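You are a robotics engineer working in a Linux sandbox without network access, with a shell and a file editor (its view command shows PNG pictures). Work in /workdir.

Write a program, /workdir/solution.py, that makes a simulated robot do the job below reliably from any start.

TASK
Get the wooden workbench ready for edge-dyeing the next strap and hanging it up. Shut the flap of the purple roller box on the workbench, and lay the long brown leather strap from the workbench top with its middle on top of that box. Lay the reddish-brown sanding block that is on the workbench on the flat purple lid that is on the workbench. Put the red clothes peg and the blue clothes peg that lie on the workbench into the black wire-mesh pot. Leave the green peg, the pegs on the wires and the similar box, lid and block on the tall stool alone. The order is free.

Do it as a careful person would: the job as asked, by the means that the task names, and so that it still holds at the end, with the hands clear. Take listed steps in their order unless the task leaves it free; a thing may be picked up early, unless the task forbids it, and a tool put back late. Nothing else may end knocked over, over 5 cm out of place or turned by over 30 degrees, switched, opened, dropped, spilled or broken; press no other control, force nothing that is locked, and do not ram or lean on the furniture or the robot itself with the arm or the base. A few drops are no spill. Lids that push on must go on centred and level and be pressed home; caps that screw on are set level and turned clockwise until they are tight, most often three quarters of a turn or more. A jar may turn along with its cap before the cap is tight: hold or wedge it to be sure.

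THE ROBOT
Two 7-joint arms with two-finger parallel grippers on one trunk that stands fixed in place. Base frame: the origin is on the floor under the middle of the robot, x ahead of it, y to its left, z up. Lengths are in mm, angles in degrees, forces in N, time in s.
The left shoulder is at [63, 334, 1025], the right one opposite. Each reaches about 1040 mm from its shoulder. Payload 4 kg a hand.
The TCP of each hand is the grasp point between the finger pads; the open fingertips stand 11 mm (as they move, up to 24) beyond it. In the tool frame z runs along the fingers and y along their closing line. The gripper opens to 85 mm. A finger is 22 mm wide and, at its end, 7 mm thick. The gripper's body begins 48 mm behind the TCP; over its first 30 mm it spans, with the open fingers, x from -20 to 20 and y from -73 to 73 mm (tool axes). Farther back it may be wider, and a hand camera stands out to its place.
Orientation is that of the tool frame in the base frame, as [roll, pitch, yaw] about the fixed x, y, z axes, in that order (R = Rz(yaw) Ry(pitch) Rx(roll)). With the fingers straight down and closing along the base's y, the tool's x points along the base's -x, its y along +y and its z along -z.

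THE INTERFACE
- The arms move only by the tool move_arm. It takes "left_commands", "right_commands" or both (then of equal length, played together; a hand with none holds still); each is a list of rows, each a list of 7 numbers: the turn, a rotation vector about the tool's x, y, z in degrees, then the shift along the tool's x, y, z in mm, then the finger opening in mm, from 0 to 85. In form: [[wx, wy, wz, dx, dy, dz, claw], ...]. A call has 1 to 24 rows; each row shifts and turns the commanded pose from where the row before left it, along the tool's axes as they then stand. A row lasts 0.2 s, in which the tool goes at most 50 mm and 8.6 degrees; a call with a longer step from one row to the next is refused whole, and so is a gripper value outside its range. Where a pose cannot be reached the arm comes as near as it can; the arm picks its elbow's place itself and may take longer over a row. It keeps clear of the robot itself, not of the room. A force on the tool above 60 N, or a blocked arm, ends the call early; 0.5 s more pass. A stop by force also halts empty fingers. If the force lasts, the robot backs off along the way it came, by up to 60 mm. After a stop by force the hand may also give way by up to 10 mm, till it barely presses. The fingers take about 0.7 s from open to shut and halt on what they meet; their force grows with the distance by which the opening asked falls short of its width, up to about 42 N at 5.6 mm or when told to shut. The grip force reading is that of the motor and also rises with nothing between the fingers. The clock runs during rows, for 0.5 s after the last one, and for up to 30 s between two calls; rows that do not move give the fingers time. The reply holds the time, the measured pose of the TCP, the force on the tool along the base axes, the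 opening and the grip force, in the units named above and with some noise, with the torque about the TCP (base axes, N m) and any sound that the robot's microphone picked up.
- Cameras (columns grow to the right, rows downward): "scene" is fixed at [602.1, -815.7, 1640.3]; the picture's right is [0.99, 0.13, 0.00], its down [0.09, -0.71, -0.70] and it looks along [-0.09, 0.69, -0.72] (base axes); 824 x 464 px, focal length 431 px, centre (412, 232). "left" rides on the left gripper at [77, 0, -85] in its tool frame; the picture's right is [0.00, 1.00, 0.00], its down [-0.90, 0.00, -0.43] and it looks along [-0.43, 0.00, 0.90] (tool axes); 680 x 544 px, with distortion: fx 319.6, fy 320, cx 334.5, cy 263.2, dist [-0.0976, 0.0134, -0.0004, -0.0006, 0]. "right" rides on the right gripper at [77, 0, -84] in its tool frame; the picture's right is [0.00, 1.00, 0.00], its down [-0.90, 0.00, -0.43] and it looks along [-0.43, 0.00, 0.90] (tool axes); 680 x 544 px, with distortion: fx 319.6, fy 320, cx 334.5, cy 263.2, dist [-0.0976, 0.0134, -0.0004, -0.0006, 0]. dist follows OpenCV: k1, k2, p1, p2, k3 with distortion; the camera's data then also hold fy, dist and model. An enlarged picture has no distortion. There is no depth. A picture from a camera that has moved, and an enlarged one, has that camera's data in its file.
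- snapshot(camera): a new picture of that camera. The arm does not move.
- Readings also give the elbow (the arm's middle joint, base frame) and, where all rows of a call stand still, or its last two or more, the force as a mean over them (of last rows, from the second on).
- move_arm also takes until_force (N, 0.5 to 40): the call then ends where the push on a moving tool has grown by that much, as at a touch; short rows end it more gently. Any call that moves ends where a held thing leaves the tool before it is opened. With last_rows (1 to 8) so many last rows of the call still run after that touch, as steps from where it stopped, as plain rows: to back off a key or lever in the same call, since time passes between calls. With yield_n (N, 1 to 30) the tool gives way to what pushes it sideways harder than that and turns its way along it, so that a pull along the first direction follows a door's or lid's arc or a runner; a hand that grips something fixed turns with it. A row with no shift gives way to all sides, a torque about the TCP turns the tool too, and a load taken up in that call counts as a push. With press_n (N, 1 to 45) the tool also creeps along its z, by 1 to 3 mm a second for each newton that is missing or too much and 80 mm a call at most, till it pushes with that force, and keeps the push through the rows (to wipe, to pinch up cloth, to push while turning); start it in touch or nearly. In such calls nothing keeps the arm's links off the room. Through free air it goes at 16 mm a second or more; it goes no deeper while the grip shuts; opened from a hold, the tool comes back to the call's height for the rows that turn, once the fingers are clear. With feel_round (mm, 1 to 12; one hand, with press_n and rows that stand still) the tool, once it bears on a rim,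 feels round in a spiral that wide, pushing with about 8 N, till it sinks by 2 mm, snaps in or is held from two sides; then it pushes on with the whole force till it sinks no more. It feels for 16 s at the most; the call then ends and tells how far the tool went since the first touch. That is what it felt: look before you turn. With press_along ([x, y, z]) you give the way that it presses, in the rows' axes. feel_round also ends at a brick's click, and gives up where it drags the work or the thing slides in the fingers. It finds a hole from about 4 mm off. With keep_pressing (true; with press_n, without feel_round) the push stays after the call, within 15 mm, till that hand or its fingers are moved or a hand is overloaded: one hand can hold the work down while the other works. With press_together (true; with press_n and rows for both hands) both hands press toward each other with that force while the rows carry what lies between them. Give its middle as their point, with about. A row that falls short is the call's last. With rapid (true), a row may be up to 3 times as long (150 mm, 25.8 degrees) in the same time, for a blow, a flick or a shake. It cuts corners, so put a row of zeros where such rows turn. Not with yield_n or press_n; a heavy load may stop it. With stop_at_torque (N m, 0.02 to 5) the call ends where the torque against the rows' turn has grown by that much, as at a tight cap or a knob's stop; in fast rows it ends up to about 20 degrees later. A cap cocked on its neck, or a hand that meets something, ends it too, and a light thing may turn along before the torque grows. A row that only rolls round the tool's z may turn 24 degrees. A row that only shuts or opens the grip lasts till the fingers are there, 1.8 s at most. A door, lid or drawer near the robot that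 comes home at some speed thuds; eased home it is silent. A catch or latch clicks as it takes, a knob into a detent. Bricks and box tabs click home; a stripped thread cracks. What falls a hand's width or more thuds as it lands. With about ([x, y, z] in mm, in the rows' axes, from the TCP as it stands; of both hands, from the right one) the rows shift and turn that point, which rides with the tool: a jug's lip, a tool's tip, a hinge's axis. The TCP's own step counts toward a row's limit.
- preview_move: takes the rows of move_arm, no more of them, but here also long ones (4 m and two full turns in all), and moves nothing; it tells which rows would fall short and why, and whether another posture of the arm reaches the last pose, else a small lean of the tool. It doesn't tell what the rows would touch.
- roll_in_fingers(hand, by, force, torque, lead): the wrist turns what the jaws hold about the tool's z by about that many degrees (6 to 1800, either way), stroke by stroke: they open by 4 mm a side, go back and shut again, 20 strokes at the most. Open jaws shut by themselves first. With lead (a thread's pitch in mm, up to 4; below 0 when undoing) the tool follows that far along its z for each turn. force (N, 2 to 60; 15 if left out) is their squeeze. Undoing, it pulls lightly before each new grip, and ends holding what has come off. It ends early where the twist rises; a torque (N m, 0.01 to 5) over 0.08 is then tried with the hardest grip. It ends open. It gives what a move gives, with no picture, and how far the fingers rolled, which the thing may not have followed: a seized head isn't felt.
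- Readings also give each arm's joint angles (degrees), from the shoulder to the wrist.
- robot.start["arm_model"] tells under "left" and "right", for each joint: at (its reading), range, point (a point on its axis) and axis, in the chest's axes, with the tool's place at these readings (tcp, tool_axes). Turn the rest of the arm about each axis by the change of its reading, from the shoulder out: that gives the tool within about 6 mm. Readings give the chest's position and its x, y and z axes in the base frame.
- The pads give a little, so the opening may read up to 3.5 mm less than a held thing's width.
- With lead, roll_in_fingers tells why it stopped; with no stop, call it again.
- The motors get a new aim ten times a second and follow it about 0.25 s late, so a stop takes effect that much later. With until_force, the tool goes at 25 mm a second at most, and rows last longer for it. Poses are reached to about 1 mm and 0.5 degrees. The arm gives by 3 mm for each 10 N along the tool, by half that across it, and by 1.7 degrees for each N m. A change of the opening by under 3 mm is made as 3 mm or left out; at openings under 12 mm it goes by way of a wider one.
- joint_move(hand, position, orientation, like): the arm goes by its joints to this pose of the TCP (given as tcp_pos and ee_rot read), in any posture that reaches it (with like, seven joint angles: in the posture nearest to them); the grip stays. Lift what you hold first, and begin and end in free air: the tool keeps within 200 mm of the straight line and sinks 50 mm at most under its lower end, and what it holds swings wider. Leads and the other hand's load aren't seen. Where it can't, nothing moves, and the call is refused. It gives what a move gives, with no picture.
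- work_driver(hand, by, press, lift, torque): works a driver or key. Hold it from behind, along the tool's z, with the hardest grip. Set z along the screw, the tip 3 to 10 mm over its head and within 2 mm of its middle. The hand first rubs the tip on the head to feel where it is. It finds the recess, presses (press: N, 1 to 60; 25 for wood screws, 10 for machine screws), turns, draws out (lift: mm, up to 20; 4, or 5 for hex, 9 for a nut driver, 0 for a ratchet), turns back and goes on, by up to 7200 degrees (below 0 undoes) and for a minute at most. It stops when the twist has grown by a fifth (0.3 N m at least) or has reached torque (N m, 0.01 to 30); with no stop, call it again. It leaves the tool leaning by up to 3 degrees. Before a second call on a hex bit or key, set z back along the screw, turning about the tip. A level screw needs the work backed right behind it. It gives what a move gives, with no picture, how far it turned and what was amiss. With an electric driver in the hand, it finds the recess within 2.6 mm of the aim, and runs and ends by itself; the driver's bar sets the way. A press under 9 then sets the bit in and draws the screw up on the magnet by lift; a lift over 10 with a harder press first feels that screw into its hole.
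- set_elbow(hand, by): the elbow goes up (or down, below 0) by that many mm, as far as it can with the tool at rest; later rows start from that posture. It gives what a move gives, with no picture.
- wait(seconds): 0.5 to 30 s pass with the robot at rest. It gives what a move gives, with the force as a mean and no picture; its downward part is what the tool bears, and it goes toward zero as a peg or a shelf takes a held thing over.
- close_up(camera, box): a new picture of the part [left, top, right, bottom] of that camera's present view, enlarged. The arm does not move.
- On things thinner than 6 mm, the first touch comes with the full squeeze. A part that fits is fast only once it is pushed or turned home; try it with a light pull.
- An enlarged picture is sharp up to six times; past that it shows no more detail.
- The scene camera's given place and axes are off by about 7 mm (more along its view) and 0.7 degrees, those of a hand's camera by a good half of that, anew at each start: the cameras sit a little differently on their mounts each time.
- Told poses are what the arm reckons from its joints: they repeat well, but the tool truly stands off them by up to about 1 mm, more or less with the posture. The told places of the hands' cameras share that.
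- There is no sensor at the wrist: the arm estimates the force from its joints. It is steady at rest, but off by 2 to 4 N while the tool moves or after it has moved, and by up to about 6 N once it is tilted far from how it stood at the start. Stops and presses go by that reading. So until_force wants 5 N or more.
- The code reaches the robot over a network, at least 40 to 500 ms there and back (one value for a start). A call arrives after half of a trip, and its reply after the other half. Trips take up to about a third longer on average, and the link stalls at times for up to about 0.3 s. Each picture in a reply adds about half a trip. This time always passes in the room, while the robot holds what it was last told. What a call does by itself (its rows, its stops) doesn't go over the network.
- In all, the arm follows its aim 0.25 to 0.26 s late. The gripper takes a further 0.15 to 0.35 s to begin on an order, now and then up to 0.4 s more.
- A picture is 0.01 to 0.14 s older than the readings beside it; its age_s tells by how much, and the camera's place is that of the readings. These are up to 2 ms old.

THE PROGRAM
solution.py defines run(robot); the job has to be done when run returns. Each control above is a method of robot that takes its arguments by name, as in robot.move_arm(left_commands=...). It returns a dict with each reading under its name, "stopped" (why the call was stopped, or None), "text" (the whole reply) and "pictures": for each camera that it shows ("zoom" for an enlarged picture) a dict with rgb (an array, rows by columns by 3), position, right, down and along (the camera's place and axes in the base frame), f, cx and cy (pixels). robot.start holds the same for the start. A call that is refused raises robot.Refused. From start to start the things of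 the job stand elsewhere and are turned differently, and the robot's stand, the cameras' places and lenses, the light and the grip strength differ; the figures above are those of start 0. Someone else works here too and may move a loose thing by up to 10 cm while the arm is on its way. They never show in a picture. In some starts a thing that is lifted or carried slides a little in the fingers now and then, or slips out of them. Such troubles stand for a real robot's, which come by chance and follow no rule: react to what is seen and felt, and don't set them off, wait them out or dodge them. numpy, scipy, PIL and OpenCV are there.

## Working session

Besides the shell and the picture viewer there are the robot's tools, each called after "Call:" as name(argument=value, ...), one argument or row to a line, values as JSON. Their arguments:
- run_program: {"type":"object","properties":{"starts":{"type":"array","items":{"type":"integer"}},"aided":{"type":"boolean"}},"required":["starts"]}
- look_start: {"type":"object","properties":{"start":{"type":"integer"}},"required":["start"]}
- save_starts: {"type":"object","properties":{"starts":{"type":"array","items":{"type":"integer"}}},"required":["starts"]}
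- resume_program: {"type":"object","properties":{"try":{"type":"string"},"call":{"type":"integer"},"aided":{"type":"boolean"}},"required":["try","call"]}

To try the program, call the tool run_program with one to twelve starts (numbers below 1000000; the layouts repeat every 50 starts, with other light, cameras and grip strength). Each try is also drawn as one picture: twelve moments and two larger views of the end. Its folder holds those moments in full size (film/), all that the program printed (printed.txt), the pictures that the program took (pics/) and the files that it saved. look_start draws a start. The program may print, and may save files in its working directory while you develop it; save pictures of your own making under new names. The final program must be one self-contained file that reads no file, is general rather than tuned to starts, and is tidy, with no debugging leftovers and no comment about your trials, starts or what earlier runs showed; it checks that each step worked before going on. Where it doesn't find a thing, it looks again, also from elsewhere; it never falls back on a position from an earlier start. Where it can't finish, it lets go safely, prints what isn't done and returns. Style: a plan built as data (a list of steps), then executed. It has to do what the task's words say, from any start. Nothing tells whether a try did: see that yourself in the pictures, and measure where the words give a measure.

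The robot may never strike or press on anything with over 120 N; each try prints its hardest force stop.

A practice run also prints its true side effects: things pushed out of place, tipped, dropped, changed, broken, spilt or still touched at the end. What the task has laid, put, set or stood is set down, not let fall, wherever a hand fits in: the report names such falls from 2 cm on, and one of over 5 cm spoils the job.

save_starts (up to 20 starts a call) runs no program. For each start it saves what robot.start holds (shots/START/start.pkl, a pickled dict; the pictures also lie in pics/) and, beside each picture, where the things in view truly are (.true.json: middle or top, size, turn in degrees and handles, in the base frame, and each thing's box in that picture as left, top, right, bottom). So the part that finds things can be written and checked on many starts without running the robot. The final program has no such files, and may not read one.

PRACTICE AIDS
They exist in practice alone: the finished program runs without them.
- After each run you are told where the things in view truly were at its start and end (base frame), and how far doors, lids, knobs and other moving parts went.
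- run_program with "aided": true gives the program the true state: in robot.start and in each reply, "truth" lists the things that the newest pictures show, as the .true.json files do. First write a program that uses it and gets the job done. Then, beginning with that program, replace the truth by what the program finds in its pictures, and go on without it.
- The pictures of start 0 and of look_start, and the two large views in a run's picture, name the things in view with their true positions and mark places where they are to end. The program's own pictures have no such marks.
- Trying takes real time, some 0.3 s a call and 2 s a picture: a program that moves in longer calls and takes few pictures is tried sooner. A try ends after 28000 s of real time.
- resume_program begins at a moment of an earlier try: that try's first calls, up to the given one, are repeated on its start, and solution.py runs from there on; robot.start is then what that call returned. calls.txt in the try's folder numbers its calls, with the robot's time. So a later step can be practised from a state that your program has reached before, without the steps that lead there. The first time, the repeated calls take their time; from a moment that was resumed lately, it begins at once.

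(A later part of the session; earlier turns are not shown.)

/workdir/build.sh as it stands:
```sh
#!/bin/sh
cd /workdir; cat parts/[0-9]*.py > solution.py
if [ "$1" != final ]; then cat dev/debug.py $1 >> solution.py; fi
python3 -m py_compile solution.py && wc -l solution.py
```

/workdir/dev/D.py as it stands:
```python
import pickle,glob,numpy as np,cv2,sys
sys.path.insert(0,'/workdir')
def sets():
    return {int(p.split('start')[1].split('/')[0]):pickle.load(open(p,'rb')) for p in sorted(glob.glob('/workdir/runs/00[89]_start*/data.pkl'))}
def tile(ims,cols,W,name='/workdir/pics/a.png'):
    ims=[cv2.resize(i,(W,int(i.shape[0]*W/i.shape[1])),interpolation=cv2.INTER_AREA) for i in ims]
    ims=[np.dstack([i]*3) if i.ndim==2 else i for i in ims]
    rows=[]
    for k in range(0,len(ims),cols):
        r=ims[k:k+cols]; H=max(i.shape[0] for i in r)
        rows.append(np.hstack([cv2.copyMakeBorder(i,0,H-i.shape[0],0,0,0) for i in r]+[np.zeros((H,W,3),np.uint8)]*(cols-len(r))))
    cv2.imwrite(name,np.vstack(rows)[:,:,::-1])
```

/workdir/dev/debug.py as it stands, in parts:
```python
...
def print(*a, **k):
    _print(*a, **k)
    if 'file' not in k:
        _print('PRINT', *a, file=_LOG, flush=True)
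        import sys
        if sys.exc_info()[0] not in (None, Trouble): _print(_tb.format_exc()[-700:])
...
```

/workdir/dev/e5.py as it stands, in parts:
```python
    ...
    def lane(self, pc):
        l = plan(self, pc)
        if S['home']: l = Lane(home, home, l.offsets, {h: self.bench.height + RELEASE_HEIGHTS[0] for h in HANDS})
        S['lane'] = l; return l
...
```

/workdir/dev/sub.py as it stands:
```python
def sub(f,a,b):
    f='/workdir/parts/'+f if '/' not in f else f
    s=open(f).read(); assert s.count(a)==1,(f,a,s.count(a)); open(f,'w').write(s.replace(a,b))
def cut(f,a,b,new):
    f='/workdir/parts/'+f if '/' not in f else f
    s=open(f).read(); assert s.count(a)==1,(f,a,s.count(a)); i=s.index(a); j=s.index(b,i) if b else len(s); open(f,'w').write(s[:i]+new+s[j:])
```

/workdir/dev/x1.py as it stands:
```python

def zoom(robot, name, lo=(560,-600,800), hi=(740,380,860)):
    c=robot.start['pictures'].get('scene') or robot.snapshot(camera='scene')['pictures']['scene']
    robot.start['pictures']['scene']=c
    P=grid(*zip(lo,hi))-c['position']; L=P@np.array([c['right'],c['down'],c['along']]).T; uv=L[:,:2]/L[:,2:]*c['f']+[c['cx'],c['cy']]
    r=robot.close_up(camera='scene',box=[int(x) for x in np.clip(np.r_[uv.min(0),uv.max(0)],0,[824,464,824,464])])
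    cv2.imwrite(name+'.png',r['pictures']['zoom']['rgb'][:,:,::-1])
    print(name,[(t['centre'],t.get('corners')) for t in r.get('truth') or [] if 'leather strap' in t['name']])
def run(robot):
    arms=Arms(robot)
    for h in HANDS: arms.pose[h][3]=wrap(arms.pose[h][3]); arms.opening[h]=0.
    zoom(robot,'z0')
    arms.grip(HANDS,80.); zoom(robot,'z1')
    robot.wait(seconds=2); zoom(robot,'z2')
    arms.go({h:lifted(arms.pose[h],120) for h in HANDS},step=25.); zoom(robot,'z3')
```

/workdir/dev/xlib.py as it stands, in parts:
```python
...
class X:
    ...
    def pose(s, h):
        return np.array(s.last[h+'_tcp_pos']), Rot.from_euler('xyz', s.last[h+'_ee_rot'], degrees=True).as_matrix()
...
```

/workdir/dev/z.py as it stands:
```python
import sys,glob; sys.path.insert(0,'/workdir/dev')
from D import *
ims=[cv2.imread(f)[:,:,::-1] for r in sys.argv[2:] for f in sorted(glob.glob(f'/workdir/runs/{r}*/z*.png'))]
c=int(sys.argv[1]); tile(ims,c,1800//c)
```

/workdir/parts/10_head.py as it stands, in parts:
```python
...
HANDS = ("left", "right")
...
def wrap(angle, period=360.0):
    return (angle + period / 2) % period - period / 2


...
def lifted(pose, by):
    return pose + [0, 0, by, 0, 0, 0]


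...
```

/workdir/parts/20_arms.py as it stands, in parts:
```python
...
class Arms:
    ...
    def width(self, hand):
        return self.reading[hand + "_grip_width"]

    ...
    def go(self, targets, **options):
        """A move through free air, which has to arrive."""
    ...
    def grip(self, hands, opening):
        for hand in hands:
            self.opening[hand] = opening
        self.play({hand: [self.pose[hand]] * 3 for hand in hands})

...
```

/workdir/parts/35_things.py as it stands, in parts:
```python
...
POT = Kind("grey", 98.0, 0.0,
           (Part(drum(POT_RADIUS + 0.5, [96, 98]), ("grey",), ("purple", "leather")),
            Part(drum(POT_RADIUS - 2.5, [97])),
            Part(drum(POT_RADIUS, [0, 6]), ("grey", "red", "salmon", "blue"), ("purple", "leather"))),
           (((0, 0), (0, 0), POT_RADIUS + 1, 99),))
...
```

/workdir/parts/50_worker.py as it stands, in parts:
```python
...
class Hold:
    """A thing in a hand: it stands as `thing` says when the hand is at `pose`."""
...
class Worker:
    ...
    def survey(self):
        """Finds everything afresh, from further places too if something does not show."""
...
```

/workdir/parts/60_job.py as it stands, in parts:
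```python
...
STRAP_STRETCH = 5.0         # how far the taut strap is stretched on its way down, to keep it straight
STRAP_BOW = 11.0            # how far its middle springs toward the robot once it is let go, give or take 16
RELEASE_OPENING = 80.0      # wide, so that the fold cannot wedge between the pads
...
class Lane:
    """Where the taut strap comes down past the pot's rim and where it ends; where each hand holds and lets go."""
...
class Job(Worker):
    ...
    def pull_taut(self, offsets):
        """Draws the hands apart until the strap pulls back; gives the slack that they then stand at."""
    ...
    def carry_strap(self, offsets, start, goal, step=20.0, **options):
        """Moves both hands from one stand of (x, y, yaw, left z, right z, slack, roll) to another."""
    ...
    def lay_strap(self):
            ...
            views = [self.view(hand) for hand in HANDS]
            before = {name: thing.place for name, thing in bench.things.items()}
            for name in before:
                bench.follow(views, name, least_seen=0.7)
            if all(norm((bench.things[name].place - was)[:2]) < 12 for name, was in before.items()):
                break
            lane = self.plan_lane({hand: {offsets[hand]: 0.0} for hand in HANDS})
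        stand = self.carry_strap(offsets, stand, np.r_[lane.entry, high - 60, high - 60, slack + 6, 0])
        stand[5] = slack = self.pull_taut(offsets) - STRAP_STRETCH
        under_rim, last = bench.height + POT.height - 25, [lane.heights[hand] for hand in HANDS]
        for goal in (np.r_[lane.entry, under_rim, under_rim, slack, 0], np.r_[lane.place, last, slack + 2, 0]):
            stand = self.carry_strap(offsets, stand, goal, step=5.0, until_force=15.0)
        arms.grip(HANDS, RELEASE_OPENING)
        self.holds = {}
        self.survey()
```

View /workdir/pics/a.png

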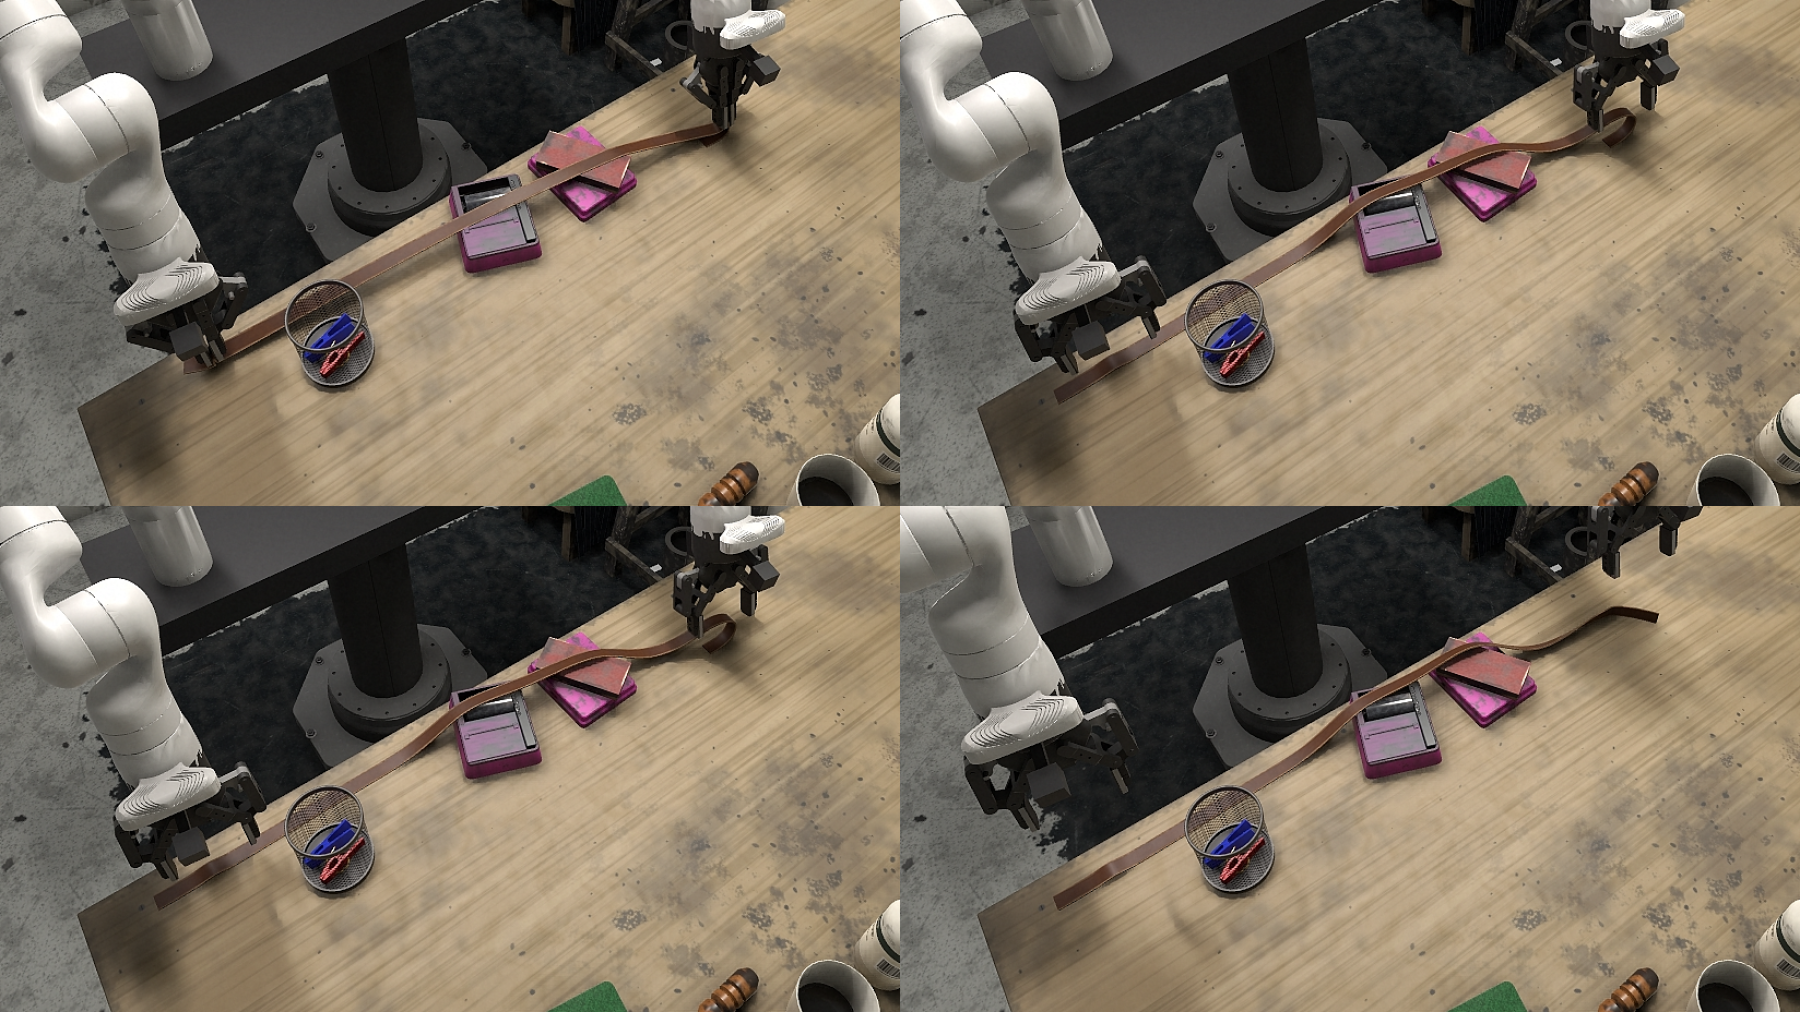

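```bash
cd /workdir; cat > /tmp/p.py <<'E'
exec(open('/workdir/dev/sub.py').read())
cut('60_job.py','        stand[5] = slack = self.pull_taut(offsets) - STRAP_STRETCH',None,'''        stand[5] = self.pull_taut(offsets) - STRAP_STRETCH
        self.lower_strap(offsets, stand, lane)
        self.survey()

    def lower_strap(self, offsets, stand, lane):
        """Brings the taut strap down with its loose ends splayed outward, eases the pull and lets go."""
        under_rim, slack = self.bench.height + POT.height - 25, stand[5]
        down = np.r_[lane.place, [lane.heights[hand] for hand in HANDS]]
        for goal in (np.r_[lane.entry, under_rim, under_rim, slack, -SPLAY], np.r_[down, slack + 2, -SPLAY],
                     np.r_[down, slack + STRAP_EASE, 0]):
            stand = self.carry_strap(offsets, stand, goal, step=5.0, until_force=15.0)
        self.arms.grip(HANDS, RELEASE_OPENING)
        self.holds = {}
''')
sub('60_job.py','STRAP_BOW = 11.0','''STRAP_EASE = 16.0           # how far the hands then come together before they let go
SPLAY = 24.0                # outward lean of the fingers while the loose ends land, lest these curl under
STRAP_BOW = 11.0''')
E
python3 /tmp/p.py; python3 - <<'E'
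s=open('/workdir/dev/x1.py').read().split('def run')[0]
open('/workdir/dev/zoom.py','w').write(s)
open('/workdir/dev/x2.py','w').write(s+'''
def run(robot):
    J=Job(robot); arms=J.arms
    class B: height=799.
    J.bench=B
    for h in HANDS: arms.pose[h][3]=wrap(arms.pose[h][3]); arms.opening[h]=0.; J.holds[h]=Hold('strap',arms.pose[h])
    off={'left':380.,'right':-380.}; lane=Lane(np.array([636.8,-119.3,-7.5]),np.array([652.8,-121.4,-7.5]),off,{h:814.7 for h in HANDS})
    n=[0]; cs=J.carry_strap
    def c(*a,**k):
        r=cs(*a,**k); zoom(robot,f'z{n[0]}'); n[0]+=1; print([(arms.width(h),arms.reading[h+'_ft_force']) for h in HANDS]); return r
    J.carry_strap=c
    J.lower_strap(off,np.r_[lane.entry,939,939,5.4,0],lane); zoom(robot,'z8')
    arms.go({h:lifted(arms.pose[h],120) for h in HANDS},step=25.); zoom(robot,'z9')
''')
E
./build.sh dev/x2.py
```

```text
1618 solution.py
```

Call:
resume_program(
  try="028_start120",
  call=284,
  aided=true,
)

```text
start 120: the program ran to its end; ended at 559 s after 11 calls; force stops 0; side effects: none; picture: runs/030_start120/film.png
truly, at the start (base frame, mm): sanding block middle [671.0, 193.0, 808.0], turned -25.0 degrees; roller box lid middle [647.0, 23.0, 810.0], turned -177.0 degrees; clothes peg middle [790.0, -229.0, 806.0], turned -43.0 degrees; pen pot middle [683.0, -361.0, 849.0], turned -53.0 degrees; clothes peg middle [790.0, -349.0, 806.0], turned -44.0 degrees; roller box flap middle [702.0, -149.0, 858.0], turned to 115.0 degrees (shut 0.0, open 115.0); 19 mm leather strap middle [886.0, 35.0, 801.0], its own corners [[870.0, -121.0, 801.0], [904.0, -405.0, 801.0], [904.0, 475.0, 801.0], [885.0, 475.0, 801.0]], 100% lying open; roller box middle [645.0, -119.0, 816.0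], turned 159.0 degrees; 19 mm dyed strap middle [467.0, 970.0, 933.0], its own corners [[460.0, 964.0, 541.0], [475.0, 976.0, 541.0], [476.0, 969.0, 1326.0], [457.0, 969.0, 1326.0]], 2% lying open; dye roller middle [623.0, -112.0, 821.0], turned to -0.0 degrees (shut 0.0, open 360.0)
truly, at the end (base frame, mm): sanding block middle [648.0, 23.0, 828.0], turned -149.0 degrees; roller box lid middle [648.0, 23.0, 810.0], turned -177.0 degrees; clothes peg middle [671.0, -361.0, 820.0], turned 33.0 degrees; pen pot middle [682.0, -359.0, 849.0], turned -53.0 degrees; clothes peg middle [687.0, -358.0, 810.0], turned 23.0 degrees; roller box flap middle [665.0, -134.0, 831.0], turned to -0.0 degrees (shut 0.0, open 115.0); 19 mm leather strap middle [638.0, -109.0, 814.0], its own corners [[599.0, -256.0, 801.0], [617.0, -540.0, 801.0], [729.0, 311.0, 801.0], [710.0, 315.0, 801.0]], 100% lying open; roller box middle [646.0, -119.0, 816.0], turned 159.0 degrees; peg jaw middle [676.0, -364.0, 822.0], turned to -0.0 degrees (shut 0.0, open 27.0); peg jaw middle [692.0, -358.0, 810.0], turned to -0.0 degrees (shut 0.0, open 27.0); dye roller middle [624.0, -111.0, 821.0], turned to -7.2 degrees (shut 0.0, open 360.0); batch card middle [990.0, 410.0, 800.0], its own corners [[952.0, 474.0, 800.0], [952.0, 346.0, 800.0], [1028.0, 346.0, 800.0], [1028.0, 473.0, 800.0]], 100% lying open; rubber stamp middle [1075.0, 300.0, 839.0], turned 90.0 degrees
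truly, parts that move: roller box flap turns from 0 (shut) to 115 (open) degrees: 115 at the start, -0 to 115 on the way, -0 at the end; dye roller turns from 0 (shut) to 360 (open) degrees: -0 at the start, -7.2 to -0 on the way, -7.2 at the end; peg jaw turns from 0 (shut) to 27 (open) degrees: -0 at the start, -0 to -0 on the way, -0 at the end; peg jaw turns from 0 (shut) to 27 (open) degrees: -0 at the start, -0 to -0 on the way, -0 at the end; peg jaw turns from 0 (shut) to 27 (open) degrees: -0 at the start, -0 to -0 on the way, -0 at the end; peg jaw turns from 0 (shut) to 27 (open) degrees: -0 at the start, -0 to -0 on the way, -0 at the end; peg jaw turns from 0 (shut) to 27 (open) degrees: -0 at the start, -0 to -0 on the way, -0 at the end; peg jaw turns from 0 (shut) to 27 (open) degrees: -0 at the start, -0 to -0 on the way, -0 at the end
z0 [([636.0, -120.0, 862.0], [[685.0, 251.0, 830.0], [568.0, -484.0, 841.0], [608.0, -475.0, 878.0], [704.0, 250.0, 832.0]])]
[(3.6, [-1.3, -8.8, 0.4]), (4.8, [1.8, 9.6, -1.2])]
z1 [([649.0, -121.0, 823.0], [[700.0, 269.0, 801.0], [582.0, -502.0, 803.0], [598.0, -512.0, 801.0], [719.0, 268.0, 801.0]])]
[(3.6, [-2.9, -8.7, 2.6]), (4.8, [1.5, 10.6, 1.6])]
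z2 [([649.0, -121.0, 823.0], [[702.0, 265.0, 801.0], [587.0, -502.0, 802.0], [604.0, -509.0, 801.0], [720.0, 263.0, 801.0]])]
[(3.1, [-0.3, -5.5, 0.5]), (3.9, [-0.3, 4.7, 2.2])]
z8 [([638.0, -109.0, 814.0], [[710.0, 315.0, 801.0], [598.0, -540.0, 801.0], [617.0, -540.0, 801.0], [729.0, 311.0, 801.0]])]
z9 [([638.0, -109.0, 814.0], [[710.0, 315.0, 801.0], [598.0, -540.0, 801.0], [617.0, -540.0, 801.0], [729.0, 311.0, 801.0]])]
```

```bash
cd /workdir; python3 dev/z.py 2 030
```

```text
(no output)
```

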